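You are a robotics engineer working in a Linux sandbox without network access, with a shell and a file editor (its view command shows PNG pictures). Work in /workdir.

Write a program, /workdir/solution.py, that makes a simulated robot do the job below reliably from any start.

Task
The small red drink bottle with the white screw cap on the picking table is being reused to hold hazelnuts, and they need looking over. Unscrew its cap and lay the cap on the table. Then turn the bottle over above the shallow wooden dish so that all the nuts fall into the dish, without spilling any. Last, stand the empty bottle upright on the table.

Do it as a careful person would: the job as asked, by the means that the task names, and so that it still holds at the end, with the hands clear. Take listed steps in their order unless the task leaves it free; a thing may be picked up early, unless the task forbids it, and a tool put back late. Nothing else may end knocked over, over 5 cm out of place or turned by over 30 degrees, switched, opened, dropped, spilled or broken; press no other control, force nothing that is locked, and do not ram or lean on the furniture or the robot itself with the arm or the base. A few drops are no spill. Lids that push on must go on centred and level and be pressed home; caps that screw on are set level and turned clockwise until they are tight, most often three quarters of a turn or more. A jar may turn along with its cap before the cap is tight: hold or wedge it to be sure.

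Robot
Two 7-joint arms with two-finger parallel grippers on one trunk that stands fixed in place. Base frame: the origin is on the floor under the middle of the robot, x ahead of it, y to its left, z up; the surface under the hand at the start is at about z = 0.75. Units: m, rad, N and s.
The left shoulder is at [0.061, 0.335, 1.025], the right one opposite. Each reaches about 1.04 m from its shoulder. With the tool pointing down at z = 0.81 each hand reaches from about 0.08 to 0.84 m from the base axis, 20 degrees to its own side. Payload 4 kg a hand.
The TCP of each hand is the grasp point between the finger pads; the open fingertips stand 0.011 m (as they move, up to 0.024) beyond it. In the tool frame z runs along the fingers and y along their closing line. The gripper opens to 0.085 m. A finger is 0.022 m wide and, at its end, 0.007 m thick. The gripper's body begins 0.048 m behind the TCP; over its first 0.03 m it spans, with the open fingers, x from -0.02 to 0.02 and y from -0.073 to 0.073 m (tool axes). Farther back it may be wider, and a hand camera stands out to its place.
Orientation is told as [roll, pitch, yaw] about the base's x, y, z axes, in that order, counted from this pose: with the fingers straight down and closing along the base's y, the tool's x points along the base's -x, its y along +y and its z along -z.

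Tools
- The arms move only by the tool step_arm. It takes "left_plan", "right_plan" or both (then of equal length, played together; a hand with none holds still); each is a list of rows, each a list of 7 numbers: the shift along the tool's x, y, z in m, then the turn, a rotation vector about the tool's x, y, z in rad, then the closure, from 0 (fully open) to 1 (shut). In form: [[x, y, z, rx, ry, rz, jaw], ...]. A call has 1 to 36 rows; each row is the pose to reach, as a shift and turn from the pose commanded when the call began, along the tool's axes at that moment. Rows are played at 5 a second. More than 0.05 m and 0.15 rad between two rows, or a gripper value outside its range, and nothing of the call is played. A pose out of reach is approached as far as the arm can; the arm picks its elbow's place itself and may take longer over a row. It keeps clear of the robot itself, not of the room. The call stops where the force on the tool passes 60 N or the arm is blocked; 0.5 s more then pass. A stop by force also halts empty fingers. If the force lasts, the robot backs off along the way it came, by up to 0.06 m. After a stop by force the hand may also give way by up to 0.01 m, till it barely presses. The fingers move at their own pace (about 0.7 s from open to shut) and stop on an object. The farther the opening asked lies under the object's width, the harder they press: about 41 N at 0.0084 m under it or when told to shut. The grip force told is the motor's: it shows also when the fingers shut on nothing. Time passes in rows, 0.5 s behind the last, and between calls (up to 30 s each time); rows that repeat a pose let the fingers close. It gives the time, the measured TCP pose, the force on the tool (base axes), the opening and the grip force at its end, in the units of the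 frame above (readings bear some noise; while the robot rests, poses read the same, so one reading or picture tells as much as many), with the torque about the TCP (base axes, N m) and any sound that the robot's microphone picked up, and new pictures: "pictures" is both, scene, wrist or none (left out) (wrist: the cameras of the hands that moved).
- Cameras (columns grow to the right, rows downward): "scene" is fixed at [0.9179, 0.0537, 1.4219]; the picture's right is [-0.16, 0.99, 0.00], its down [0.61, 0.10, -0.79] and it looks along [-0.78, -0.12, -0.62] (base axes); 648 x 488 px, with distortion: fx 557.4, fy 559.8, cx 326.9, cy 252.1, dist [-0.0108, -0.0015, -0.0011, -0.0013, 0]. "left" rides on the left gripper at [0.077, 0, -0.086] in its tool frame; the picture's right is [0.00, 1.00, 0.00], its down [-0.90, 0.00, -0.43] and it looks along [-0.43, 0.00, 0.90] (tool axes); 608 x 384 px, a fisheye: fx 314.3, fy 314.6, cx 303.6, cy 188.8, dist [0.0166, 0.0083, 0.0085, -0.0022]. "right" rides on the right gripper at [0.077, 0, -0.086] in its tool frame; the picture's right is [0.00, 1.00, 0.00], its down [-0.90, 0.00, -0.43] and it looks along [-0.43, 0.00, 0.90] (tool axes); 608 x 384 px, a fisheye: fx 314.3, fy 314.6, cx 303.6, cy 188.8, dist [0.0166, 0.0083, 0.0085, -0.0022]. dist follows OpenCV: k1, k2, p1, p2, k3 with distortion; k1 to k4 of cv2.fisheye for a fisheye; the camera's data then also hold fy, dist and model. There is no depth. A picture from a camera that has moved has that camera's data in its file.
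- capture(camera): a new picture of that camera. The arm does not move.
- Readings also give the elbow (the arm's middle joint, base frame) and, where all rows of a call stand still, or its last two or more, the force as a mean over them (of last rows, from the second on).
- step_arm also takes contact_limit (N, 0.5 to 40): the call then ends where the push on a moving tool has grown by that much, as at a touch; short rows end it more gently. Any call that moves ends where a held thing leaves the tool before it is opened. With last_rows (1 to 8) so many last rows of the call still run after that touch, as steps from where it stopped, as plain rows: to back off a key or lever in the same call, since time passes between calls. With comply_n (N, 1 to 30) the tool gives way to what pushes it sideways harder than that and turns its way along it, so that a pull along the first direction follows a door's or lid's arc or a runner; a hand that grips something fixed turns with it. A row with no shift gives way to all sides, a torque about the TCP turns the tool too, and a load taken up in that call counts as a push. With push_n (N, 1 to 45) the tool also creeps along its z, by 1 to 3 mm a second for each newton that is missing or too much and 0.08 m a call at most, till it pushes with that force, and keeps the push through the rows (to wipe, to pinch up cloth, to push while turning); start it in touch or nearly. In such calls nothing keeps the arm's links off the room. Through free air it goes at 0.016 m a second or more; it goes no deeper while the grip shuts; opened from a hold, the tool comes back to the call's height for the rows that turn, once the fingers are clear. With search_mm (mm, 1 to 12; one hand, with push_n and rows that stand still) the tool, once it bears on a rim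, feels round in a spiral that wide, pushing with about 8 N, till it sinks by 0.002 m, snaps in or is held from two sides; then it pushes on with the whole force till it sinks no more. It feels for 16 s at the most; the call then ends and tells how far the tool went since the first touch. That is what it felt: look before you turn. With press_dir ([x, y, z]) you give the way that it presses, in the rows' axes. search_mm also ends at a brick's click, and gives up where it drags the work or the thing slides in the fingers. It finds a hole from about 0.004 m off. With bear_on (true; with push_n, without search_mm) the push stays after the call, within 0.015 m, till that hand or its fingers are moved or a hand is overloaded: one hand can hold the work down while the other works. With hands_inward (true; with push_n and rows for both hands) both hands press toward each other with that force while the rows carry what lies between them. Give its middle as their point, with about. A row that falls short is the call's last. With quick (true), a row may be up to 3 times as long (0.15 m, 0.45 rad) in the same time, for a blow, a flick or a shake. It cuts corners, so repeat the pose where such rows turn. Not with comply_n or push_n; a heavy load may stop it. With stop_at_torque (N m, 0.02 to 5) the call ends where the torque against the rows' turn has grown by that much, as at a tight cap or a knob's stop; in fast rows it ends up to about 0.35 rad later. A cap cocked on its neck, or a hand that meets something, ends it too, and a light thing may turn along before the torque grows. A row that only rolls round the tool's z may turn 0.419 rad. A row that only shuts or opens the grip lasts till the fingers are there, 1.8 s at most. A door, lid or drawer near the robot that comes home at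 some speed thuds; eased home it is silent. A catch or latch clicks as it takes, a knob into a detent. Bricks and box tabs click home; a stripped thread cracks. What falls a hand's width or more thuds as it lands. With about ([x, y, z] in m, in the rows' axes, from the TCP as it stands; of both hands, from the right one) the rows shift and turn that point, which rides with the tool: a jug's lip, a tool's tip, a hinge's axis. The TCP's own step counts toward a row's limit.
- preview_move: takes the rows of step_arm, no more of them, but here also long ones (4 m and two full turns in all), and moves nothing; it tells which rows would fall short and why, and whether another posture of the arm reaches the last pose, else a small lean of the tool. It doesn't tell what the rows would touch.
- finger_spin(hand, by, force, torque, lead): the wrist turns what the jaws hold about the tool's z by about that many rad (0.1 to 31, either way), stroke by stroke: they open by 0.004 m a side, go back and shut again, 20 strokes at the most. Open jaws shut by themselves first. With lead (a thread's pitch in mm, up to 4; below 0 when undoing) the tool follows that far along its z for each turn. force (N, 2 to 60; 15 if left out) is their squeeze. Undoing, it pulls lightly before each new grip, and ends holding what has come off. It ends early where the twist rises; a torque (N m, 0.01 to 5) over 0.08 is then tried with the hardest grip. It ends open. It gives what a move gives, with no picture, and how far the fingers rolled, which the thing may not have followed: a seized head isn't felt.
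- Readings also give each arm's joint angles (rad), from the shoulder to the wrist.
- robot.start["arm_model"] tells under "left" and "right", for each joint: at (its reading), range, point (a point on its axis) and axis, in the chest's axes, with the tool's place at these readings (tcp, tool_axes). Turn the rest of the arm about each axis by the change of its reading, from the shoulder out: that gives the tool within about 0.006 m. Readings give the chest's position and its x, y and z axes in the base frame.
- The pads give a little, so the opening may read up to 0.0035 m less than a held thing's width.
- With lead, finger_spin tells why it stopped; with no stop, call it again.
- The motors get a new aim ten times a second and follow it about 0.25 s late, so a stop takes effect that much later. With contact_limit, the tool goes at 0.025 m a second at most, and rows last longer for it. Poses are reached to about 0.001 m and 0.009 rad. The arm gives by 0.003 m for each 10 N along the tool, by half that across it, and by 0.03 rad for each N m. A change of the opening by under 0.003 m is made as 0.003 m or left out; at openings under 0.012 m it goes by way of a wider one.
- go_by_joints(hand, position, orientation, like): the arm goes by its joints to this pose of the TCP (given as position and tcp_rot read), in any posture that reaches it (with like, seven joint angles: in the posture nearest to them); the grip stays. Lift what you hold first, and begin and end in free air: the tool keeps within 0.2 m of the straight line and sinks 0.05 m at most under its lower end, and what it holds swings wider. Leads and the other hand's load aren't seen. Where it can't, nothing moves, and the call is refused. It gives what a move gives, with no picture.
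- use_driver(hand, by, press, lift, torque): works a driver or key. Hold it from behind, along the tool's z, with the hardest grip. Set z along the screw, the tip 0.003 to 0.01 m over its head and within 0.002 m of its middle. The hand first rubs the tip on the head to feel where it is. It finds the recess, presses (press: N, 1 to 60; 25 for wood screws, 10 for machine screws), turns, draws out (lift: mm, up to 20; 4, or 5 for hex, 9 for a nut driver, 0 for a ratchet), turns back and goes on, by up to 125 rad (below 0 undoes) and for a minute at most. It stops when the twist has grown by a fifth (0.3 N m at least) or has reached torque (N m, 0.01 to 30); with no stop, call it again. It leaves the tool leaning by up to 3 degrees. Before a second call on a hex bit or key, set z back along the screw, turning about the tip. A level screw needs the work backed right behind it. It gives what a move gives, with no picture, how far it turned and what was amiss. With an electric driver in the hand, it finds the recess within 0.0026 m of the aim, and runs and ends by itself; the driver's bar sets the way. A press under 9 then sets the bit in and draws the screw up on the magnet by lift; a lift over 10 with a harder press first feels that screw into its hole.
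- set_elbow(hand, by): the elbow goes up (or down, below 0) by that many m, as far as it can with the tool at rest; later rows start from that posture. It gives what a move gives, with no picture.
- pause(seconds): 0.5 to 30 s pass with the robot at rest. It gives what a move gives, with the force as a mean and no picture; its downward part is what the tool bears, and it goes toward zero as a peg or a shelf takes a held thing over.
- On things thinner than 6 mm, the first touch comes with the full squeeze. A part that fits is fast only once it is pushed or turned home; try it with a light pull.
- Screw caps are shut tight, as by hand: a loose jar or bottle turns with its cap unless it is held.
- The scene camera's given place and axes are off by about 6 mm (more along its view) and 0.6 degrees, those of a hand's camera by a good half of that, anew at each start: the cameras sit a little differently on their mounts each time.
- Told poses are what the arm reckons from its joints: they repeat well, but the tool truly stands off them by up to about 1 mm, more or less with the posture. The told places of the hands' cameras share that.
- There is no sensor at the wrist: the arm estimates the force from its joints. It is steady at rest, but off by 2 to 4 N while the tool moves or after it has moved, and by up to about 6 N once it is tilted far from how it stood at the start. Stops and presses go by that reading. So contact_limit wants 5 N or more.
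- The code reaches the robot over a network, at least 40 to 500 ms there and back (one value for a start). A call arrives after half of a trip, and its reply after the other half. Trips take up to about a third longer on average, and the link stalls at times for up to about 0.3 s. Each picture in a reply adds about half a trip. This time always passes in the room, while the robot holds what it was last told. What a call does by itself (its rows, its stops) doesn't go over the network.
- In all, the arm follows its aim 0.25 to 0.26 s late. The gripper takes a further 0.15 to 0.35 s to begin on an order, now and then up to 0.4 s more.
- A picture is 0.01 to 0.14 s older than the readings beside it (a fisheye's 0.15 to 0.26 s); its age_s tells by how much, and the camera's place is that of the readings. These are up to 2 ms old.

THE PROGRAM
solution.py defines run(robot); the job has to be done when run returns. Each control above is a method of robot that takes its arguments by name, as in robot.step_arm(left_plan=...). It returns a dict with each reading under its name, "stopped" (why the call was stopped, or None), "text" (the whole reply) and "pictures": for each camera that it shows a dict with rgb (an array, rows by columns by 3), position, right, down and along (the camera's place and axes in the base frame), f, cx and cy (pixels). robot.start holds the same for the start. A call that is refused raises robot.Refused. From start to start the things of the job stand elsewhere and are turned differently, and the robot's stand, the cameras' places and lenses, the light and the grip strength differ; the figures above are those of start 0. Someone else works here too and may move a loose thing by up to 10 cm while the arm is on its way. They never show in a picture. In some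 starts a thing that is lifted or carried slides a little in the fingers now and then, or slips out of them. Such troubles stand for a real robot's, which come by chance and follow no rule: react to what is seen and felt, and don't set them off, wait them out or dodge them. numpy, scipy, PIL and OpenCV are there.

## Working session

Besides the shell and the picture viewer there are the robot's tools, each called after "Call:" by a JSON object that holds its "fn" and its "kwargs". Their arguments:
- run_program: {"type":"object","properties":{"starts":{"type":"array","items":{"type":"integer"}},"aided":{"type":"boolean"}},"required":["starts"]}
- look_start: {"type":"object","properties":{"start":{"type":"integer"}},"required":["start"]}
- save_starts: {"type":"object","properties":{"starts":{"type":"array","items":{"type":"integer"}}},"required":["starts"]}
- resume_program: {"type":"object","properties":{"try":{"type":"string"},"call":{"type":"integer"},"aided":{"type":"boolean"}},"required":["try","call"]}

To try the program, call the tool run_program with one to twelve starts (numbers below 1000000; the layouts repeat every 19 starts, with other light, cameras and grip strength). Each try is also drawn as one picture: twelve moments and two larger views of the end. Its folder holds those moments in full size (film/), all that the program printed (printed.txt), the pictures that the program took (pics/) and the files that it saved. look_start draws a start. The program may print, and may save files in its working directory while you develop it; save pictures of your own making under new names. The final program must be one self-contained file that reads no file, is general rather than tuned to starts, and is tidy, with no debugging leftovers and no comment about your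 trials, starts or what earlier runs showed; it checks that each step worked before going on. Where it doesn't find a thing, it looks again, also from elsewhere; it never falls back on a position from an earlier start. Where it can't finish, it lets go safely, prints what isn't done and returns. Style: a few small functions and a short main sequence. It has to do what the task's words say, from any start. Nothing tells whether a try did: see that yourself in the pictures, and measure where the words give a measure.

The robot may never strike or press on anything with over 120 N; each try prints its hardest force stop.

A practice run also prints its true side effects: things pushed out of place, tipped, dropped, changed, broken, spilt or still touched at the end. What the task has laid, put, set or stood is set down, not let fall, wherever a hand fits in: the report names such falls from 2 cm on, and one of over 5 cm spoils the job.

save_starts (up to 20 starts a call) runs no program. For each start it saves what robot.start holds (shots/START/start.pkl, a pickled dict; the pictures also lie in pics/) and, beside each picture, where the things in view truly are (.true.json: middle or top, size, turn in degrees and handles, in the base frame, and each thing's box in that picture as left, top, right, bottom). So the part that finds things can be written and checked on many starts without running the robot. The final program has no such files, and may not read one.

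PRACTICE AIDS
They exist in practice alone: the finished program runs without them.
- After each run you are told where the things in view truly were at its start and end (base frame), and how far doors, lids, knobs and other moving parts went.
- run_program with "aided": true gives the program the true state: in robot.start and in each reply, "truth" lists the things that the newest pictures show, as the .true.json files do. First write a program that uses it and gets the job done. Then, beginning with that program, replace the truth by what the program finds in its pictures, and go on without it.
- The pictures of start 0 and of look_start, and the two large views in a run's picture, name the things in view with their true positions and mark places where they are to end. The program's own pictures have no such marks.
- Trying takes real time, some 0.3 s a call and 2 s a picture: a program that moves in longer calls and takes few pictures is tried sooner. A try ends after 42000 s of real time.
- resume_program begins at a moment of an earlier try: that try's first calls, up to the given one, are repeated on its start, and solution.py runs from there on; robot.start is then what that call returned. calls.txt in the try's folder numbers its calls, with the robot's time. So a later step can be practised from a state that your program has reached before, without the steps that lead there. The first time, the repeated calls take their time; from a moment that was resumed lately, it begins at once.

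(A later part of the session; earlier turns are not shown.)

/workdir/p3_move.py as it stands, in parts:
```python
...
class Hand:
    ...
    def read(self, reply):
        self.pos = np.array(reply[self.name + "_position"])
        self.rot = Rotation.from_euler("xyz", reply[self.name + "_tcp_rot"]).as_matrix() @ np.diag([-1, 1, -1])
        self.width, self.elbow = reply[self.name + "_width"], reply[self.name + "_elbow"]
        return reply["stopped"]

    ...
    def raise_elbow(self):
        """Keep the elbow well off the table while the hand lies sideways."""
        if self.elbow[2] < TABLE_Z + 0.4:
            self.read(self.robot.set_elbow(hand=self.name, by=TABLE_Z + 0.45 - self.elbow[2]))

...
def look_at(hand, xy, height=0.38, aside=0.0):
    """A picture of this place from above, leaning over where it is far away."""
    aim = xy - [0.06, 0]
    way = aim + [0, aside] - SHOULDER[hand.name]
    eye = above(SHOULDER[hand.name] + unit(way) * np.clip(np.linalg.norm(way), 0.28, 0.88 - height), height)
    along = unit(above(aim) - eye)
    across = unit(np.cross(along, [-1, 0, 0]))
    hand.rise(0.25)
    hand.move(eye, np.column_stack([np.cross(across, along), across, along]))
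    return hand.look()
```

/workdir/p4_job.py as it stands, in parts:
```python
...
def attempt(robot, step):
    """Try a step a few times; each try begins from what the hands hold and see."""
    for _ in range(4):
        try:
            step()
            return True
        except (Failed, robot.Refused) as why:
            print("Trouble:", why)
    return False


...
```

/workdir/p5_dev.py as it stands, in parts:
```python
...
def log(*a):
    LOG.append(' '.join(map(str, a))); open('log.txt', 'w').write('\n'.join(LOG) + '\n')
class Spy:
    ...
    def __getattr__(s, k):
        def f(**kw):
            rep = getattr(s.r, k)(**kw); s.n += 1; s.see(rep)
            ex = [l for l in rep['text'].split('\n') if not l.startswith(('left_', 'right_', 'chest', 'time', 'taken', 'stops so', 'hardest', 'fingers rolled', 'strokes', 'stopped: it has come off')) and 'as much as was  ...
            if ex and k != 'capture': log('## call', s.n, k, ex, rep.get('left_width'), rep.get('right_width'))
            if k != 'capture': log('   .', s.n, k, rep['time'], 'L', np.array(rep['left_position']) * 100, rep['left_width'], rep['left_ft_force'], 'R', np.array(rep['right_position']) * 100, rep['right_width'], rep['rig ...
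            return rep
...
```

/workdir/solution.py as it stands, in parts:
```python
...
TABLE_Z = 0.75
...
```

Call:
{"fn": "run_program", "kwargs": {"starts": [2,9,14,15], "aided": true}}

```text
start 2: the program ran to its end; ended at 170 s after 61 calls; force stops 0; side effects: none; picture: runs/013_start2/film.png
truly, at the start (base frame, m): smoothie bottle middle [0.399, -0.067, 0.824], turned -102.0 degrees; picking table top [0.4, -0.14, 0.75], turned 90.0 degrees; walnut dish middle [0.315, -0.249, 0.765], turned 23.0 degrees; cafe order carton right flap middle [0.4, -0.439, 0.862], turned to 250.1 degrees (shut 0.0, open 190.0); lid middle [0.399, -0.067, 0.894], turned -103.0 degrees; cafe order carton front flap middle [0.551, -0.63, 0.867], turned to 250.1 degrees (shut 0.0, open 190.0); cafe order carton middle [0.4, -0.63, 0.835], turned 90.0 degrees; cafe order carton rear flap middle [0.249, -0.63, 0.867], turned to 250.1 degrees (shut 0.0, open 190.0); biscuit sleeve middle [0.414, -0.695, 0.78], turned 91.0 degrees; biscuit sleeve middle [0.478, -0.695, 0.78], turned 90.0 degrees; biscuit sleeve middle [0.35, -0.695, 0.78], turned 92.0 degrees
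truly, at the end (base frame, m): smoothie bottle middle [0.514, -0.094, 0.824], turned -80.0 degrees; picking table top [0.4, -0.14, 0.75], turned 90.0 degrees; walnut dish middle [0.315, -0.249, 0.765], turned 23.0 degrees; lid middle [0.485, -0.213, 0.757], turned -98.0 degrees; cafe order carton right flap middle [0.4, -0.439, 0.862], turned to 250.1 degrees (shut 0.0, open 190.0)
truly, parts that move: cafe order carton right flap turns from 0 (shut) to 190 (open) degrees: 250.1 at the start, 250.1 to 250.1 on the way, 250.1 at the end; cafe order carton front flap turns from 0 (shut) to 190 (open) degrees: 250.1 at the start, 250.1 to 250.1 on the way, 250.1 at the end; cafe order carton rear flap turns from 0 (shut) to 190 (open) degrees: 250.1 at the start, 250.1 to 250.1 on the way, 250.1 at the end; station order carton front flap turns from 0 (shut) to 140 (open) degrees: -0 at the start, -0 to -0 on the way, -0 at the end; roller conveyor ninth roller turns from 0 (shut) to 360 (open) degrees: 0 at the start, 0 to 0 on the way, 0 at the end; roller conveyor eleventh roller turns from 0 (shut) to 360 (open) degrees: 0 at the start, 0 to 0 on the way, 0 at the end; roller conveyor tenth roller turns from 0 (shut) to 360 (open) degrees: 0 at the start, 0 to 0 on the way, 0 at the end; roller conveyor twelfth roller turns from 0 (shut) to 360 (open) degrees: 0 at the start, 0 to 0 on the way, 0 at the end
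elbow 0.9281 changed [0.38, 0.06] ## call 3 step_arm ["left joints allow a turn about the tool's z of: [0.524, -5.76]"] 0.0853 0.0853 ## call 5 step_arm ["right joints allow a turn about the tool's z of: [5.76, -0.524]"] 0.0853 0.0853 ## call 9 step_arm ["right joints allow a turn about the tool's z of: [5.76, -0.524]"] 0.0853 0.0853

start 9: the program ran to its end; ended at 175 s after 99 calls; force stops 0; side effects: none; picture: runs/013_start9/film.png
truly, at the start (base frame, m): smoothie bottle middle [0.249, 0.074, 0.824], turned 167.0 degrees; picking table top [0.4, -0.14, 0.75], turned 90.0 degrees; walnut dish middle [0.409, -0.272, 0.765], turned -112.0 degrees; lid middle [0.249, 0.074, 0.894], turned 167.0 degrees; cafe order carton right flap middle [0.4, -0.439, 0.862], turned to 250.1 degrees (shut 0.0, open 190.0)
truly, at the end (base frame, m): smoothie bottle middle [0.361, 0.048, 0.824], turned 173.0 degrees; picking table top [0.4, -0.14, 0.75], turned 90.0 degrees; walnut dish middle [0.409, -0.272, 0.765], turned -112.0 degrees; cafe order carton right flap middle [0.4, -0.439, 0.862], turned to 250.1 degrees (shut 0.0, open 190.0); lid middle [0.286, -0.115, 0.757], turned -5.0 degrees; cafe order carton rear flap middle [0.249, -0.63, 0.867], turned to 250.1 degrees (shut 0.0, open 190.0)
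truly, parts that move: cafe order carton right flap turns from 0 (shut) to 190 (open) degrees: 250.1 at the start, 250.1 to 250.1 on the way, 250.1 at the end; platform lift release valve turns from 0 (shut) to 90 (open) degrees: 0 at the start, 0 to 0 on the way, 0 at the end; station order carton front flap turns from 0 (shut) to 140 (open) degrees: -0 at the start, -0 to -0 on the way, -0 at the end; cafe order carton rear flap turns from 0 (shut) to 190 (open) degrees: 250.1 at the start, 250.1 to 250.1 on the way, 250.1 at the end; cafe order carton front flap turns from 0 (shut) to 190 (open) degrees: 250.1 at the start, 250.1 to 250.1 on the way, 250.1 at the end
Trouble: the left hand did not arrive (stopped in row 3 (left hand): the held thing left the tool; the commanded pose is now the measured one)
Trouble: the left hand did not arrive (stopped in row 3 (left hand): the held thing left the tool; the commanded pose is now the measured one)
elbow 0.928 changed [0.61, 0.07] ## call 3 step_arm ["left joints allow a turn about the tool's z of: [0.524, -5.76]"] 0.0852 0.0852 ## call 5 step_arm ["right joints allow a turn about the tool's z of: [5.76, -0.524]"] 0.0852 0.0852 ## call 9 step_arm ["right joints allow a turn about the tool's z of: [5.76, -0.524]"] 0.0852 0.0852

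start 14: the program ran to its end; ended at 302 s after 139 calls; force stops 0; side effects: none; picture: runs/013_start14/film.png
truly, at the start (base frame, m): smoothie bottle middle [0.645, 0.096, 0.824], turned 0.0 degrees; picking table top [0.7, -0.14, 0.75], turned 90.0 degrees; walnut dish middle [0.742, -0.065, 0.765], turned 21.0 degrees; lid middle [0.645, 0.096, 0.894], turned 0.0 degrees; cafe order carton right flap middle [0.7, -0.438, 0.862], turned to 250.1 degrees (shut 0.0, open 190.0)
truly, at the end (base frame, m): smoothie bottle middle [0.547, 0.008, 0.824], turned -4.0 degrees; picking table top [0.7, -0.14, 0.75], turned 90.0 degrees; walnut dish middle [0.742, -0.065, 0.765], turned 21.0 degrees; lid middle [0.553, -0.157, 0.757], turned -15.0 degrees; cafe order carton right flap middle [0.7, -0.438, 0.862], turned to 250.1 degrees (shut 0.0, open 190.0)
truly, parts that move: cafe order carton right flap turns from 0 (shut) to 190 (open) degrees: 250.1 at the start, 250.1 to 250.1 on the way, 250.1 at the end
Trouble: the right hand did not arrive (out of reach)
Trouble: the left hand did not arrive (stopped in row 3 (left hand): the held thing left the tool; the commanded pose is now the measured one)
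Trouble: the right hand did not arrive (out of reach)
Trouble: the right hand did not arrive (out of reach)
Not done: stand the bottle up
elbow 1.12 changed [0.41, 0.04] ## call 3 step_arm ["left joints allow a turn about the tool's z of: [0.524, -5.76]"] 0.0852 0.0852 ## call 5 step_arm ["right joints allow a turn about the tool's z of: [5.76, -0.524]"] 0.0852 0.0852 ## call 9 step_arm ["right joints allow a turn about the tool's z of: [5.76, -0.524]"] 0.0852 0.0852

start 15: the program ran to its end; ended at 157 s after 70 calls; force stops 0; side effects: none; picture: runs/013_start15/film.png
truly, at the start (base frame, m): smoothie bottle middle [0.625, 0.286, 0.824], turned 45.0 degrees; picking table top [0.45, -0.09, 0.75], turned 90.0 degrees; walnut dish middle [0.506, -0.271, 0.765], turned 58.0 degrees; lid middle [0.625, 0.286, 0.894], turned 44.0 degrees; cafe order carton right flap middle [0.45, -0.389, 0.862], turned to 250.1 degrees (shut 0.0, open 190.0)
truly, at the end (base frame, m): smoothie bottle middle [0.459, 0.117, 0.824], turned 9.0 degrees; picking table top [0.45, -0.09, 0.75], turned 90.0 degrees; walnut dish middle [0.506, -0.271, 0.765], turned 58.0 degrees; cafe order carton right flap middle [0.45, -0.389, 0.862], turned to 250.1 degrees (shut 0.0, open 190.0); lid middle [0.382, -0.078, 0.757], turned 6.0 degrees; cafe order carton rear flap middle [0.299, -0.58, 0.867], turned to 250.1 degrees (shut 0.0, open 190.0); platform lift release valve middle [0.747, 0.48, 0.89], turned to 0.0 degrees (shut 0.0, open 90.0); cafe order carton front flap middle [0.601, -0.58, 0.867], turned to 250.1 degrees (shut 0.0, open 190.0); cafe order carton middle [0.45, -0.58, 0.835], turned 90.0 degrees
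truly, parts that move: cafe order carton right flap turns from 0 (shut) to 190 (open) degrees: 250.1 at the start, 250.1 to 250.1 on the way, 250.1 at the end; platform lift release valve turns from 0 (shut) to 90 (open) degrees: 0 at the start, 0 to 0 on the way, 0 at the end; roller conveyor fourteenth roller turns from 0 (shut) to 360 (open) degrees: 0 at the start, 0 to 0 on the way, 0 at the end; roller conveyor thirteenth roller turns from 0 (shut) to 360 (open) degrees: 0 at the start, 0 to 0 on the way, 0 at the end; roller conveyor twelfth roller turns from 0 (shut) to 360 (open) degrees: 0 at the start, 0 to 0 on the way, 0 at the end; cafe order carton rear flap turns from 0 (shut) to 190 (open) degrees: 250.1 at the start, 250.1 to 250.1 on the way, 250.1 at the end; cafe order carton front flap turns from 0 (shut) to 190 (open) degrees: 250.1 at the start, 250.1 to 250.1 on the way, 250.1 at the end; cafe order carton left flap turns from 0 (shut) to 190 (open) degrees: 250.1 at the start, 250.1 to 250.1 on the way, 250.1 at the end
elbow 0.9171 changed [0.58, 0.06] ## call 3 step_arm ["left joints allow a turn about the tool's z of: [0.524, -5.76]"] 0.0851 0.0851 ## call 5 step_arm ["right joints allow a turn about the tool's z of: [5.76, -0.524]"] 0.0851 0.0851 ## call 9 step_arm ["right joints allow a turn about the tool's z of: [5.76, -0.524]"] 0.0851 0.0851
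```

```bash
cd /workdir && sed -i "s/and 'as much as was asked' not in l/and 'as much as was asked' not in l and 'joints allow' not in l/" p5_dev.py && cat > lg.sh <<'E'
#!/bin/bash
# lg.sh RUN [all]
if [ "$2" = all ]; then grep -v 'joints allow' runs/$1/log.txt | cut -c1-190; else grep -v '^   \.' runs/$1/log.txt | sed 's/"[a-z]* joints allow[^"]*"//' | grep -v '\[\]' | cut -c1-190; fi
E
chmod +x lg.sh; ./lg.sh 013_start9; echo; grep -B3 -A4 'left the tool' runs/013_start9/log.txt | grep -v '^##' | cut -c1-170; echo; ./lg.sh 013_start14 | grep -v approach; grep -B3 -A4 'left the tool' runs/013_start14/log.txt | grep -v '^##' | cut -c1-170
```

```text
  approach 11 [-1.9 -6.2] [0.97 1.  ] [0.249, 0.074, 0.824]
  approach 13 [-0.6 -5.4] [0.98 1.  ] [0.249, 0.074, 0.824]
  approach 15 [ 0.6 -4.3] [0.99 1.  ] [0.249, 0.074, 0.824]
  approach 17 [-0.3 -4.2] [0.99 1.  ] [0.249, 0.074, 0.824]
  approach 19 [-1.4 -4.7] [0.99 1.  ] [0.249, 0.074, 0.824]
  cap 22 [1.2 2.4] [0.93 1.  ] 
  cap 24 [-2.4 -2.1] [0.91 1.  ] 
  capmean 24 [-0.6  0.2] [0.91 1.  ] 
  capdown 33 [-2. -3.] [0.95 0.37] 
  dish 35 [-1. -2.] [0.89 0.24] 
## call 36 step_arm [, 'stopped in row 3 (left hand): the held thing left the tool; the commanded pose is now the measured one'] 0.0384 0.0701
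  approach 43 [-3.9 -7.4] [0.96 0.  ] [0.253, 0.077, 0.824]
  approach 45 [-3.4 -8.5] [0.96 0.  ] [0.253, 0.077, 0.824]
  approach 47 [-0.5 -4.2] [0.99 0.  ] [0.253, 0.077, 0.824]
  approach 49 [-2.5 -6.4] [0.99 0.  ] [0.253, 0.077, 0.824]
  approach 51 [-3.8 -7.4] [0.98 0.  ] [0.253, 0.077, 0.824]
  dish 54 [-1. -2.] [0.9  0.22] 
## call 55 step_arm [, 'stopped in row 3 (left hand): the held thing left the tool; the commanded pose is now the measured one'] 0.0384 0.0701
  approach 62 [-3.7 -7.6] [0.95 0.  ] [0.255, 0.076, 0.824]
  approach 64 [-4.9 -9. ] [0.97 0.  ] [0.255, 0.076, 0.824]
  approach 66 [-0.1 -4.7] [0.99 0.  ] [0.255, 0.076, 0.824]
  approach 68 [-2.1 -5.6] [0.99 0.  ] [0.255, 0.076, 0.824]
  approach 70 [-4.1 -6.9] [0.98 0.  ] [0.255, 0.076, 0.824]
  dish 73 [-1. -4.] [0.9  0.22] 
  hold 76 est [-1. -1. -4.] 13 err mm [ 0. -1. -1.] tilt 53 53 q [ 0.   1.2 -0.8  2.  -1.8  0.4  2.3]
  dish 76 [-1. -2.] [0.89 0.22] 
  dish 78 [-1. -4.] [0.65 0.22] 
  over 79 est [-1. -1. -4.] 13 err mm [ 9.  0. -0.] tilt 166 164 q [ 0.1  1.8 -1.5  1.6 -2.6 -0.1  1.3]
  hold 82 est [ 4. -1. -4.] 12 err mm [ 1. -1. -1.] tilt 53 53 q [ 0.1  1.1 -0.7  2.  -1.8  0.5  2.2]
  dish 82 [-3. -4.] [0.89 0.23] 
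  dish 84 [-1. -4.] [0.67 0.22] 
  over 85 est [ 4. -1. -4.] 12 err mm [ 5. -0. -1.] tilt 166 165 q [ 0.1  1.8 -1.5  1.6 -2.6 -0.1  1.3]
  hold 88 est [ 6. -1. -4.] 12 err mm [-1. -1. -1.] tilt 53 53 q [ 0.1  1.1 -0.7  2.  -1.9  0.5  2.2]
  dish 88 [-1. -4.] [0.89 0.23] 
  hold 90 est [ 6. -1. -4.] 12 err mm [-1.  1. -1.] tilt 1 0 q [-0.4  1.2 -0.5  1.9 -0.9  1.   2.8]
 down 91 foot mm 1
  final 96 [ 0.2 -6.1] [0.93 0.  ] 

   . 34 step_arm 79.0 L [24.89  7.02 81.77] 0.0528 [-2.5, -3.2, -3.9] R [ 34.5  -40.5  105.04] 0.0701 [0.6, 0.4, -0.4] e 1.156
  dish 35 [-1. -2.] [0.89 0.24] 
   . 36 step_arm 81.3 L [24.86  7.07 87.39] 0.0384 [-1.7, -0.8, -2.6] R [ 34.55 -40.45 105.04] 0.0701 [0.4, 0.2, -0.4] e 1.2091
   . 37 step_arm 83.1 L [24.86  7.08 87.4 ] 0.0852 [-2.1, -0.9, -2.5] R [ 34.55 -40.45 105.05] 0.0701 [0.2, 0.2, -0.5] e 1.2091
--
   . 53 step_arm 101.4 L [25.02  7.1  81.84] 0.052 [-0.9, -3.5, -0.1] R [ 34.85 -40.39 105.03] 0.0701 [0.8, 0.1, 0.1] e 1.1528
  dish 54 [-1. -2.] [0.9  0.22] 
   . 55 step_arm 103.0 L [25.05  7.07 87.26] 0.0384 [-1.5, -3.0, -3.3] R [ 34.84 -40.38 105.03] 0.0701 [0.7, 0.3, 0.2] e 1.2042
   . 56 step_arm 104.6 L [25.04  7.09 87.27] 0.0852 [-2.5, -3.4, -2.0] R [ 34.84 -40.38 105.03] 0.0701 [0.7, 0.2, 0.1] e 1.2042

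  dish 22 [-2.  5.] [0.79 0.17] 
  hold 24 est [-0. -0.  1.] 12 err mm [-1. -0. -3.] tilt 0 0 q [-0.2  1.1 -0.3  1.8 -1.6  1.1  3. ]
 down 25 foot mm 0
  cap 31 [ 1.9 -3.6] [0.94 1.  ] 
  cap 33 [-3.3  3. ] [0.93 1.  ] 
  capmean 33 [-0.7 -0.3] [0.93 1.  ] 
  capdown 42 [-3.  3.] [0.96 0.36] 
  dish 44 [-2.  5.] [0.79 0.17] 
  hold 47 est [-4.  0. -9.] 11 err mm [ 3. -0.  6.] tilt 53 53 q [-0.1  1.1 -0.4  1.7 -1.8  0.7  1.9]
  dish 47 [-2.  5.] [0.78 0.17] 
  dish 49 [2. 3.] [0.45 0.16] 
  over 50 est [-4.  0. -9.] 11 err mm [ 3. -1.  7.] tilt 165 166 q [-0.1  1.3 -0.7  1.2 -1.6  0.7 -0.5]
  hold 53 est [-2.  0. -9.] 12 err mm [2. 0. 7.] tilt 53 53 q [-0.1  1.1 -0.4  1.7 -1.7  0.7  1.8]
  dish 53 [-2.  5.] [0.78 0.17] 
  dish 55 [2. 3.] [0.39 0.17] 
  over 56 est [-2.  0. -9.] 12 err mm [ 2. -1.  7.] tilt 165 166 q [-0.1  1.4 -0.7  1.2 -1.6  0.7 -0.5]
  hold 59 est [-2.  0. -9.] 12 err mm [ 2. -0.  7.] tilt 53 53 q [-0.1  1.1 -0.4  1.7 -1.8  0.7  1.8]
  dish 59 [-2.  5.] [0.78 0.17] 
  hold 61 est [-2.  0. -9.] 12 err mm [ 1. -1.  6.] tilt 1 0 q [-0.2  1.2 -0.4  1.8 -1.6  1.   3. ]
 down 62 foot mm 0
  final 67 [-2.1 -7.4] [0.93 0.  ] 
## call 86 step_arm [, 'stopped in row 3 (left hand): the held thing left the tool; the commanded pose is now the measured one'] 0.0372 0.0704
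  hold 104 est [-1.  0.  1.] 12 err mm [-1. -1. -5.] tilt 0 0 q [-0.2  1.2 -0.4  1.8 -1.6  1.   3. ]
 down 105 foot mm 0
  final 110 [-1.3 -6.6] [0.93 0.  ] 
  hold 130 est [-1. -0.  0.] 12 err mm [-2. -0. -6.] tilt 0 0 q [-0.2  1.2 -0.4  1.8 -1.6  1.   3. ]
 down 131 foot mm 0
  final 136 [-1.8 -7.2] [0.93 0.  ] 
  approach 84 [-1.  -9.5] [0.92 0.  ] [0.55, 0.01, 0.824]
   . 85 step_arm 209.0 L [54.83  0.54 81.84] 0.0528 [2.3, 0.2, 0.5] R [ 67.82  -5.98 101.16] 0.0704 [1.1, -0.3, 0.3] e 1.1741
   . 86 step_arm 210.8 L [54.76  0.47 87.4 ] 0.0372 [-0.1, -0.6, 0.2] R [ 67.82  -5.98 101.16] 0.0704 [1.2, -0.2, 0.3] e 1.2239
   . 87 step_arm 213.0 L [54.75  0.49 87.39] 0.0852 [0.5, -0.8, -0.7] R [ 67.82  -5.98 101.16] 0.0704 [1.0, -0.2, 0.3] e 1.2239
```

```bash
cd /workdir && python3 - <<'E'
s=open('p3_move.py').read()
s=s.replace("0.28, 0.88 - height)","0.28, min(0.88 - height, 0.6))")
s=s.replace('''        if self.elbow[2] < TABLE_Z + 0.4:
            self.read(self.robot.set_elbow(hand=self.name, by=TABLE_Z + 0.45 - self.elbow[2]))''','''        if self.elbow[2] < TABLE_Z + 0.45:
            self.read(self.robot.set_elbow(hand=self.name, by=TABLE_Z + 0.55 - self.elbow[2]))''')
open('p3_move.py','w').write(s)
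s=open('p4_job.py').read()
s=s.replace("    for _ in range(4):\n        try:","    for _ in range(6):\n        try:")
open('p4_job.py','w').write(s)
E
cat p[1-5]_*.py > solution.py
```

```text
(no output)
```

Call:
{"fn": "run_program", "kwargs": {"starts": [60,61,62,63,64,65,67,68,69,70,73,74], "aided": true}}

```text
start 60: the program ran to its end; ended at 163 s after 70 calls; force stops 0; side effects: none; picture: runs/014_start60/film.png
truly, at the start (base frame, m): smoothie bottle middle [0.553, 0.103, 0.824], turned -84.0 degrees; picking table top [0.4, -0.09, 0.75], turned 90.0 degrees; walnut dish middle [0.364, -0.041, 0.765], turned -178.0 degrees; lid middle [0.553, 0.103, 0.894], turned -84.0 degrees; cafe order carton right flap middle [0.4, -0.388, 0.862], turned to 250.1 degrees (shut 0.0, open 190.0)
truly, at the end (base frame, m): smoothie bottle middle [0.438, 0.127, 0.824], turned -105.0 degrees; picking table top [0.4, -0.09, 0.75], turned 90.0 degrees; walnut dish middle [0.364, -0.041, 0.765], turned -178.0 degrees; lid middle [0.288, 0.203, 0.757], turned -101.0 degrees; cafe order carton right flap middle [0.4, -0.388, 0.862], turned to 250.1 degrees (shut 0.0, open 190.0)
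truly, parts that move: cafe order carton right flap turns from 0 (shut) to 190 (open) degrees: 250.1 at the start, 250.1 to 250.1 on the way, 250.1 at the end; roller conveyor fourteenth roller turns from 0 (shut) to 360 (open) degrees: 0 at the start, 0 to 0 on the way, 0 at the end; roller conveyor thirteenth roller turns from 0 (shut) to 360 (open) degrees: 0 at the start, 0 to 0 on the way, 0 at the end; roller conveyor twelfth roller turns from 0 (shut) to 360 (open) degrees: 0 at the start, 0 to 0 on the way, 0 at the end; roller conveyor eleventh roller turns from 0 (shut) to 360 (open) degrees: 0 at the start, 0 to 0 on the way, 0 at the end; roller conveyor tenth roller turns from 0 (shut) to 360 (open) degrees: 0 at the start, 0 to 0 on the way, 0 at the end
elbow 1.1519 changed [0.42, 0.08]

start 61: the program ran to its end; ended at 145 s after 62 calls; force stops 0; side effects: none; picture: runs/014_start61/film.png
truly, at the start (base frame, m): smoothie bottle middle [0.305, -0.061, 0.824], turned 164.0 degrees; picking table top [0.4, -0.19, 0.75], turned 90.0 degrees; walnut dish middle [0.437, -0.275, 0.765], turned 168.0 degrees; cafe order carton right flap middle [0.4, -0.489, 0.862], turned to 250.1 degrees (shut 0.0, open 190.0); lid middle [0.305, -0.061, 0.894], turned 164.0 degrees; cafe order carton front flap middle [0.551, -0.68, 0.867], turned to 250.1 degrees (shut 0.0, open 190.0); cafe order carton rear flap middle [0.249, -0.68, 0.867], turned to 250.1 degrees (shut 0.0, open 190.0); cafe order carton middle [0.4, -0.68, 0.835], turned 90.0 degrees; biscuit sleeve middle [0.414, -0.745, 0.78], turned 91.0 degrees; biscuit sleeve middle [0.35, -0.745, 0.78], turned 92.0 degrees; biscuit sleeve middle [0.478, -0.745, 0.78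], turned 90.0 degrees
truly, at the end (base frame, m): smoothie bottle middle [0.289, 0.053, 0.824], turned 161.0 degrees; picking table top [0.4, -0.19, 0.75], turned 90.0 degrees; walnut dish middle [0.437, -0.275, 0.765], turned 168.0 degrees; cafe order carton right flap middle [0.4, -0.489, 0.862], turned to 250.1 degrees (shut 0.0, open 190.0); lid middle [0.467, -0.111, 0.757], turned -13.0 degrees
truly, parts that move: cafe order carton right flap turns from 0 (shut) to 190 (open) degrees: 250.1 at the start, 250.1 to 250.1 on the way, 250.1 at the end; cafe order carton front flap turns from 0 (shut) to 190 (open) degrees: 250.1 at the start, 250.1 to 250.1 on the way, 250.1 at the end; cafe order carton rear flap turns from 0 (shut) to 190 (open) degrees: 250.1 at the start, 250.1 to 250.1 on the way, 250.1 at the end; platform lift release valve turns from 0 (shut) to 90 (open) degrees: 0 at the start, 0 to 0 on the way, 0 at the end
elbow 1.135 changed [0.46, 0.07] ## call 38 set_elbow ['left hand out of reach, approached as far as the arm can: row 1'] 0.052 0.0704

start 62: the program ran to its end; ended at 165 s after 70 calls; force stops 0; side effects: none; picture: runs/014_start62/film.png
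truly, at the start (base frame, m): smoothie bottle middle [0.394, 0.248, 0.824], turned 45.0 degrees; picking table top [0.4, -0.19, 0.75], turned 90.0 degrees; walnut dish middle [0.338, -0.214, 0.765], turned -141.0 degrees; lid middle [0.394, 0.248, 0.894], turned 45.0 degrees; platform lift release valve middle [0.697, 0.38, 0.89], turned to 0.0 degrees (shut 0.0, open 90.0)
truly, at the end (base frame, m): smoothie bottle middle [0.422, 0.127, 0.824], turned 42.0 degrees; picking table top [0.4, -0.19, 0.75], turned 90.0 degrees; walnut dish middle [0.338, -0.214, 0.765], turned -141.0 degrees; platform lift release valve middle [0.697, 0.38, 0.89], turned to 0.0 degrees (shut 0.0, open 90.0); lid middle [0.296, -0.038, 0.757], turned 47.0 degrees; cafe order carton right flap middle [0.4, -0.489, 0.862], turned to 250.1 degrees (shut 0.0, open 190.0)
truly, parts that move: platform lift release valve turns from 0 (shut) to 90 (open) degrees: 0 at the start, 0 to 0 on the way, 0 at the end; cafe order carton right flap turns from 0 (shut) to 190 (open) degrees: 250.1 at the start, 250.1 to 250.1 on the way, 250.1 at the end; beach order carton front flap turns from 0 (shut) to 140 (open) degrees: -0 at the start, -0 to -0 on the way, -0 at the end; cafe order carton rear flap turns from 0 (shut) to 190 (open) degrees: 250.1 at the start, 250.1 to 250.1 on the way, 250.1 at the end; cafe order carton front flap turns from 0 (shut) to 190 (open) degrees: 250.1 at the start, 250.1 to 250.1 on the way, 250.1 at the end; beach order carton left flap turns from 0 (shut) to 140 (open) degrees: -0 at the start, -0 to -0 on the way, -0 at the end; station order carton right flap turns from 0 (shut) to 140 (open) degrees: -0 at the start, -0 to -0 on the way, -0 at the end
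elbow 0.904 changed [0.39, 0.03]

start 63: the program ran to its end; ended at 153 s after 62 calls; force stops 0; side effects: none; picture: runs/014_start63/film.png
truly, at the start (base frame, m): smoothie bottle middle [0.348, 0.105, 0.824], turned -44.0 degrees; picking table top [0.4, -0.19, 0.75], turned 90.0 degrees; walnut dish middle [0.542, -0.326, 0.765], turned 70.0 degrees; lid middle [0.348, 0.105, 0.894], turned -44.0 degrees; cafe order carton right flap middle [0.4, -0.488, 0.862], turned to 250.1 degrees (shut 0.0, open 190.0)
truly, at the end (base frame, m): smoothie bottle middle [0.463, 0.084, 0.824], turned -21.0 degrees; picking table top [0.4, -0.19, 0.75], turned 90.0 degrees; walnut dish middle [0.542, -0.326, 0.765], turned 70.0 degrees; cafe order carton right flap middle [0.4, -0.488, 0.862], turned to 250.1 degrees (shut 0.0, open 190.0); lid middle [0.344, -0.112, 0.757], turned -28.0 degrees; cafe order carton front flap middle [0.552, -0.68, 0.867], turned to 250.1 degrees (shut 0.0, open 190.0)
truly, parts that move: cafe order carton right flap turns from 0 (shut) to 190 (open) degrees: 250.1 at the start, 250.1 to 250.1 on the way, 250.1 at the end; cafe order carton front flap turns from 0 (shut) to 190 (open) degrees: 250.1 at the start, 250.1 to 250.1 on the way, 250.1 at the end; cafe order carton rear flap turns from 0 (shut) to 190 (open) degrees: 250.1 at the start, 250.1 to 250.1 on the way, 250.1 at the end; roller conveyor eighth roller turns from 0 (shut) to 360 (open) degrees: 0 at the start, 0 to 0 on the way, 0 at the end; roller conveyor ninth roller turns from 0 (shut) to 360 (open) degrees: 0 at the start, 0 to 0 on the way, 0 at the end; roller conveyor seventh roller turns from 0 (shut) to 360 (open) degrees: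 0 at the start, 0 to 0 on the way, 0 at the end
elbow 1.126 changed [0.41, 0.06] ## call 38 set_elbow ['left hand out of reach, approached as far as the arm can: row 1'] 0.0516 0.0708

start 64: the program ran to its end; ended at 162 s after 62 calls; force stops 0; side effects: none; picture: runs/014_start64/film.png
truly, at the start (base frame, m): smoothie bottle middle [0.496, 0.095, 0.824], turned 86.0 degrees; picking table top [0.4, -0.14, 0.75], turned 90.0 degrees; walnut dish middle [0.528, -0.31, 0.765], turned 36.0 degrees; lid middle [0.496, 0.095, 0.894], turned 86.0 degrees; cafe order carton right flap middle [0.4, -0.438, 0.862], turned to 250.1 degrees (shut 0.0, open 190.0); cafe order carton front flap middle [0.552, -0.63, 0.867], turned to 250.1 degrees (shut 0.0, open 190.0); cafe order carton middle [0.4, -0.63, 0.835], turned 90.0 degrees
truly, at the end (base frame, m): smoothie bottle middle [0.383, 0.07, 0.824], turned 56.0 degrees; picking table top [0.4, -0.14, 0.75], turned 90.0 degrees; walnut dish middle [0.528, -0.31, 0.765], turned 36.0 degrees; cafe order carton right flap middle [0.4, -0.438, 0.862], turned to 250.1 degrees (shut 0.0, open 190.0); lid middle [0.408, -0.111, 0.757], turned 90.0 degrees; cafe order carton front flap middle [0.552, -0.63, 0.867], turned to 250.1 degrees (shut 0.0, open 190.0); platform lift release valve middle [0.696, 0.43, 0.89], turned to 0.0 degrees (shut 0.0, open 90.0); cafe order carton middle [0.4, -0.63, 0.835], turned 90.0 degrees; cafe order carton rear flap middle [0.249, -0.63, 0.867], turned to 250.1 degrees (shut 0.0, open 190.0)
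truly, parts that move: cafe order carton right flap turns from 0 (shut) to 190 (open) degrees: 250.1 at the start, 250.1 to 250.1 on the way, 250.1 at the end; cafe order carton front flap turns from 0 (shut) to 190 (open) degrees: 250.1 at the start, 250.1 to 250.1 on the way, 250.1 at the end; platform lift release valve turns from 0 (shut) to 90 (open) degrees: 0 at the start, 0 to 0 on the way, 0 at the end; roller conveyor fourteenth roller turns from 0 (shut) to 360 (open) degrees: 0 at the start, 0 to 0 on the way, 0 at the end; roller conveyor thirteenth roller turns from 0 (shut) to 360 (open) degrees: 0 at the start, 0 to 0 on the way, 0 at the end; station order carton front flap turns from 0 (shut) to 140 (open) degrees: -0 at the start, -0 to -0 on the way, -0 at the end; station order carton right flap turns from 0 (shut) to 140 (open) degrees: -0 at the start, -0 to -0 on the way, -0 at the end; station order carton left flap turns from 0 (shut) to 140 (open) degrees: -0 at the start, -0 to -0 on the way, -0 at the end
elbow 1.125 changed [0.46, 0.07] ## call 38 set_elbow ['left hand out of reach, approached as far as the arm can: row 1'] 0.0532 0.0703

start 65: the program ran to its end; ended at 153 s after 70 calls; force stops 0; side effects: none; picture: runs/014_start65/film.png
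truly, at the start (base frame, m): smoothie bottle middle [0.499, 0.209, 0.824], turned 172.0 degrees; picking table top [0.45, -0.09, 0.75], turned 90.0 degrees; walnut dish middle [0.467, -0.159, 0.765], turned -150.0 degrees; lid middle [0.499, 0.209, 0.894], turned 172.0 degrees; cafe order carton right flap middle [0.45, -0.388, 0.862], turned to 250.1 degrees (shut 0.0, open 190.0)
truly, at the end (base frame, m): smoothie bottle middle [0.432, 0.115, 0.824], turned 153.0 degrees; picking table top [0.45, -0.09, 0.75], turned 90.0 degrees; walnut dish middle [0.467, -0.159, 0.765], turned -150.0 degrees; lid middle [0.34, -0.034, 0.757], turned 157.0 degrees; cafe order carton right flap middle [0.45, -0.388, 0.862], turned to 250.1 degrees (shut 0.0, open 190.0)
truly, parts that move: cafe order carton right flap turns from 0 (shut) to 190 (open) degrees: 250.1 at the start, 250.1 to 250.1 on the way, 250.1 at the end; cafe order carton rear flap turns from 0 (shut) to 190 (open) degrees: 250.1 at the start, 250.1 to 250.1 on the way, 250.1 at the end; cafe order carton front flap turns from 0 (shut) to 190 (open) degrees: 250.1 at the start, 250.1 to 250.1 on the way, 250.1 at the end
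elbow 0.897 changed [0.42, 0.04]

start 67: the program ran to its end; ended at 156 s after 62 calls; force stops 0; side effects: none; picture: runs/014_start67/film.png
truly, at the start (base frame, m): smoothie bottle middle [0.315, 0.071, 0.824], turned 109.0 degrees; picking table top [0.4, -0.19, 0.75], turned 90.0 degrees; walnut dish middle [0.472, -0.298, 0.765], turned -143.0 degrees; lid middle [0.315, 0.071, 0.894], turned 109.0 degrees; cafe order carton right flap middle [0.4, -0.488, 0.862], turned to 250.1 degrees (shut 0.0, open 190.0); cafe order carton front flap middle [0.552, -0.68, 0.867], turned to 250.1 degrees (shut 0.0, open 190.0); platform lift release valve middle [0.696, 0.38, 0.89], turned to 0.0 degrees (shut 0.0, open 90.0); cafe order carton rear flap middle [0.249, -0.68, 0.867], turned to 250.1 degrees (shut 0.0, open 190.0); cafe order carton middle [0.4, -0.68, 0.835], turned 90.0 degrees
truly, at the end (base frame, m): smoothie bottle middle [0.422, 0.053, 0.824], turned 125.0 degrees; picking table top [0.4, -0.19, 0.75], turned 90.0 degrees; walnut dish middle [0.472, -0.298, 0.765], turned -143.0 degrees; cafe order carton right flap middle [0.4, -0.488, 0.862], turned to 250.1 degrees (shut 0.0, open 190.0); lid middle [0.303, -0.119, 0.757], turned 113.0 degrees; platform lift release valve middle [0.696, 0.38, 0.89], turned to 0.0 degrees (shut 0.0, open 90.0)
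truly, parts that move: cafe order carton right flap turns from 0 (shut) to 190 (open) degrees: 250.1 at the start, 250.1 to 250.1 on the way, 250.1 at the end; cafe order carton front flap turns from 0 (shut) to 190 (open) degrees: 250.1 at the start, 250.1 to 250.1 on the way, 250.1 at the end; platform lift release valve turns from 0 (shut) to 90 (open) degrees: 0 at the start, 0 to 0 on the way, 0 at the end; cafe order carton rear flap turns from 0 (shut) to 190 (open) degrees: 250.1 at the start, 250.1 to 250.1 on the way, 250.1 at the end
elbow 1.155 changed [0.34, 0.07] ## call 40 set_elbow ['left hand out of reach, approached as far as the arm can: row 1'] 0.0525 0.0703

start 68: the program ran to its end; ended at 415 s after 253 calls; force stops 0; side effects: smoothie bottle tipped; picture: runs/014_start68/film.png
truly, at the start (base frame, m): smoothie bottle middle [0.526, -0.053, 0.824], turned 84.0 degrees; picking table top [0.4, -0.19, 0.75], turned 90.0 degrees; walnut dish middle [0.323, -0.245, 0.765], turned 86.0 degrees; cafe order carton right flap middle [0.4, -0.488, 0.862], turned to 250.1 degrees (shut 0.0, open 190.0); lid middle [0.526, -0.053, 0.894], turned 84.0 degrees; cafe order carton front flap middle [0.552, -0.68, 0.867], turned to 250.1 degrees (shut 0.0, open 190.0)
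truly, at the end (base frame, m): smoothie bottle middle [0.321, 0.218, 0.778], turned -57.0 degrees; picking table top [0.4, -0.19, 0.75], turned 90.0 degrees; walnut dish middle [0.323, -0.245, 0.765], turned 86.0 degrees; cafe order carton right flap middle [0.4, -0.488, 0.862], turned to 250.1 degrees (shut 0.0, open 190.0); cafe order carton rear flap middle [0.249, -0.68, 0.867], turned to 250.1 degrees (shut 0.0, open 190.0); cafe order carton middle [0.4, -0.68, 0.835], turned 90.0 degrees; cafe order carton front flap middle [0.552, -0.68, 0.867], turned to 250.1 degrees (shut 0.0, open 190.0); lid middle [0.324, -0.075, 0.757], turned 79.0 degrees; biscuit sleeve middle [0.35, -0.745, 0.78], turned 92.0 degrees
truly, parts that move: cafe order carton right flap turns from 0 (shut) to 190 (open) degrees: 250.1 at the start, 250.1 to 250.1 on the way, 250.1 at the end; cafe order carton front flap turns from 0 (shut) to 190 (open) degrees: 250.1 at the start, 250.1 to 250.1 on the way, 250.1 at the end; roller conveyor fourteenth roller turns from 0 (shut) to 360 (open) degrees: 0 at the start, 0 to 0 on the way, 0 at the end; roller conveyor thirteenth roller turns from 0 (shut) to 360 (open) degrees: 0 at the start, 0 to 0 on the way, 0 at the end; roller conveyor twelfth roller turns from 0 (shut) to 360 (open) degrees: 0 at the start, 0 to 0 on the way, 0 at the end; roller conveyor eleventh roller turns from 0 (shut) to 360 (open) degrees: 0 at the start, 0 to 0 on the way, 0 at the end; roller conveyor tenth roller turns from 0 (shut) to 360 (open) degrees: 0 at the start, 0 to 0 on the way, 0 at the end; cafe order carton rear flap turns from 0 (shut) to 190 (open) degrees: 250.1 at the start, 250.1 to 250.1 on the way, 250.1 at the end
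Trouble: the left hand did not arrive (stopped in row 11 (left hand): the held thing left the tool; the commanded pose is now the measured one)
Trouble: the bottle could not be taken
Trouble: the bottle could not be taken
Trouble: the bottle could not be taken
Trouble: the bottle could not be taken
Trouble: the bottle could not be taken
Not done: stand the bottle up
elbow 1.1249 changed [0.39, 0.06] ## call 38 set_elbow ['left hand out of reach, approached as far as the arm can: row 1'] 0.052 0.0699 ## call 53 step_arm ['stopped in row 11 (left hand): the held thing left the tool; the commanded pose is now the measured one'] 0.0055 0.0699

start 69: the program ran to its end; ended at 151 s after 61 calls; force stops 0; side effects: none; picture: runs/014_start69/film.png
truly, at the start (base frame, m): smoothie bottle middle [0.297, 0.194, 0.824], turned -52.0 degrees; picking table top [0.45, -0.19, 0.75], turned 90.0 degrees; walnut dish middle [0.58, 0.042, 0.765], turned -34.0 degrees; lid middle [0.297, 0.194, 0.894], turned -52.0 degrees
truly, at the end (base frame, m): smoothie bottle middle [0.409, 0.176, 0.824], turned -28.0 degrees; picking table top [0.45, -0.19, 0.75], turned 90.0 degrees; walnut dish middle [0.58, 0.042, 0.765], turned -34.0 degrees; lid middle [0.372, 0.046, 0.757], turned -50.0 degrees
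truly, parts that move: cafe order carton right flap turns from 0 (shut) to 190 (open) degrees: 250.1 at the start, 250.1 to 250.1 on the way, 250.1 at the end; roller conveyor thirteenth roller turns from 0 (shut) to 360 (open) degrees: 0 at the start, 0 to 0 on the way, 0 at the end; roller conveyor fourteenth roller turns from 0 (shut) to 360 (open) degrees: 0 at the start, 0 to 0 on the way, 0 at the end; roller conveyor twelfth roller turns from 0 (shut) to 360 (open) degrees: 0 at the start, 0 to 0 on the way, 0 at the end
elbow 1.1689 changed [0.42, 0.07]

start 70: the program ran to its end; ended at 150 s after 70 calls; force stops 0; side effects: none; picture: runs/014_start70/film.png
truly, at the start (base frame, m): smoothie bottle middle [0.581, 0.215, 0.824], turned 18.0 degrees; picking table top [0.45, -0.19, 0.75], turned 90.0 degrees; walnut dish middle [0.585, -0.053, 0.765], turned 14.0 degrees; lid middle [0.581, 0.215, 0.894], turned 18.0 degrees; platform lift release valve middle [0.746, 0.38, 0.89], turned to 0.0 degrees (shut 0.0, open 90.0)
truly, at the end (base frame, m): smoothie bottle middle [0.472, 0.113, 0.824], turned -19.0 degrees; picking table top [0.45, -0.19, 0.75], turned 90.0 degrees; walnut dish middle [0.585, -0.053, 0.765], turned 14.0 degrees; lid middle [0.383, -0.043, 0.757], turned -5.0 degrees; platform lift release valve middle [0.746, 0.38, 0.89], turned to 0.0 degrees (shut 0.0, open 90.0)
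truly, parts that move: platform lift release valve turns from 0 (shut) to 90 (open) degrees: 0 at the start, 0 to 0 on the way, 0 at the end; cafe order carton right flap turns from 0 (shut) to 190 (open) degrees: 250.1 at the start, 250.1 to 250.1 on the way, 250.1 at the end; roller conveyor fourteenth roller turns from 0 (shut) to 360 (open) degrees: 0 at the start, 0 to 0 on the way, 0 at the end; beach order carton front flap turns from 0 (shut) to 140 (open) degrees: -0 at the start, -0 to -0 on the way, -0 at the end; beach order carton left flap turns from 0 (shut) to 140 (open) degrees: -0 at the start, -0 to -0 on the way, -0 at the end; station order carton right flap turns from 0 (shut) to 140 (open) degrees: -0 at the start, -0 to -0 on the way, -0 at the end; station order carton front flap turns from 0 (shut) to 140 (open) degrees: -0 at the start, -0 to -0 on the way, -0 at the end; roller conveyor twelfth roller turns from 0 (shut) to 360 (open) degrees: 0 at the start, 0 to 0 on the way, 0 at the end
elbow 1.1581 changed [0.42, 0.05]

start 73: the program ran to its end; ended at 185 s after 76 calls; force stops 0; side effects: none; picture: runs/014_start73/film.png
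truly, at the start (base frame, m): smoothie bottle middle [0.459, 0.223, 0.824], turned 35.0 degrees; picking table top [0.45, -0.14, 0.75], turned 90.0 degrees; walnut dish middle [0.365, -0.004, 0.765], turned 71.0 degrees; lid middle [0.459, 0.223, 0.894], turned 35.0 degrees; cafe order carton right flap middle [0.45, -0.439, 0.862], turned to 250.1 degrees (shut 0.0, open 190.0)
truly, at the end (base frame, m): smoothie bottle middle [0.344, 0.18, 0.824], turned 19.0 degrees; picking table top [0.45, -0.14, 0.75], turned 90.0 degrees; walnut dish middle [0.365, -0.004, 0.765], turned 71.0 degrees; lid middle [0.515, 0.084, 0.757], turned 14.0 degrees
truly, parts that move: cafe order carton right flap turns from 0 (shut) to 190 (open) degrees: 250.1 at the start, 250.1 to 250.1 on the way, 250.1 at the end
elbow 1.1549 changed [0.37, 0.38, 0.06]

start 74: the program ran to its end; ended at 164 s after 71 calls; force stops 0; side effects: none; picture: runs/014_start74/film.png
truly, at the start (base frame, m): smoothie bottle middle [0.422, 0.187, 0.824], turned 162.0 degrees; picking table top [0.4, -0.04, 0.75], turned 90.0 degrees; walnut dish middle [0.439, -0.195, 0.765], turned 153.0 degrees; lid middle [0.422, 0.187, 0.894], turned 162.0 degrees; cafe order carton right flap middle [0.4, -0.339, 0.862], turned to 250.1 degrees (shut 0.0, open 190.0)
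truly, at the end (base frame, m): smoothie bottle middle [0.45, 0.074, 0.824], turned 156.0 degrees; picking table top [0.4, -0.04, 0.75], turned 90.0 degrees; walnut dish middle [0.439, -0.195, 0.765], turned 153.0 degrees; cafe order carton right flap middle [0.4, -0.339, 0.862], turned to 250.1 degrees (shut 0.0, open 190.0); lid middle [0.343, -0.06, 0.757], turned 176.0 degrees; cafe order carton rear flap middle [0.249, -0.53, 0.867], turned to 250.1 degrees (shut 0.0, open 190.0); cafe order carton middle [0.4, -0.53, 0.835], turned 90.0 degrees; cafe order carton front flap middle [0.551, -0.53, 0.867], turned to 250.1 degrees (shut 0.0, open 190.0)
truly, parts that move: cafe order carton right flap turns from 0 (shut) to 190 (open) degrees: 250.1 at the start, 250.1 to 250.1 on the way, 250.1 at the end; cafe order carton front flap turns from 0 (shut) to 190 (open) degrees: 250.1 at the start, 250.1 to 250.1 on the way, 250.1 at the end; cafe order carton rear flap turns from 0 (shut) to 190 (open) degrees: 250.1 at the start, 250.1 to 250.1 on the way, 250.1 at the end; cafe order carton left flap turns from 0 (shut) to 190 (open) degrees: 250.1 at the start, 250.1 to 250.1 on the way, 250.1 at the end; station order carton right flap turns from 0 (shut) to 140 (open) degrees: -0 at the start, -0 to -0 on the way, -0 at the end; station order carton left flap turns from 0 (shut) to 140 (open) degrees: -0 at the start, -0 to -0 on the way, -0 at the end; station order carton front flap turns from 0 (shut) to 140 (open) degrees: -0 at the start, -0 to -0 on the way, -0 at the end
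elbow 1.1589 changed [0.48, 0.05] ## call 49 set_elbow ['left hand out of reach, approached as far as the arm can: row 1'] 0.0528 0.0699
```

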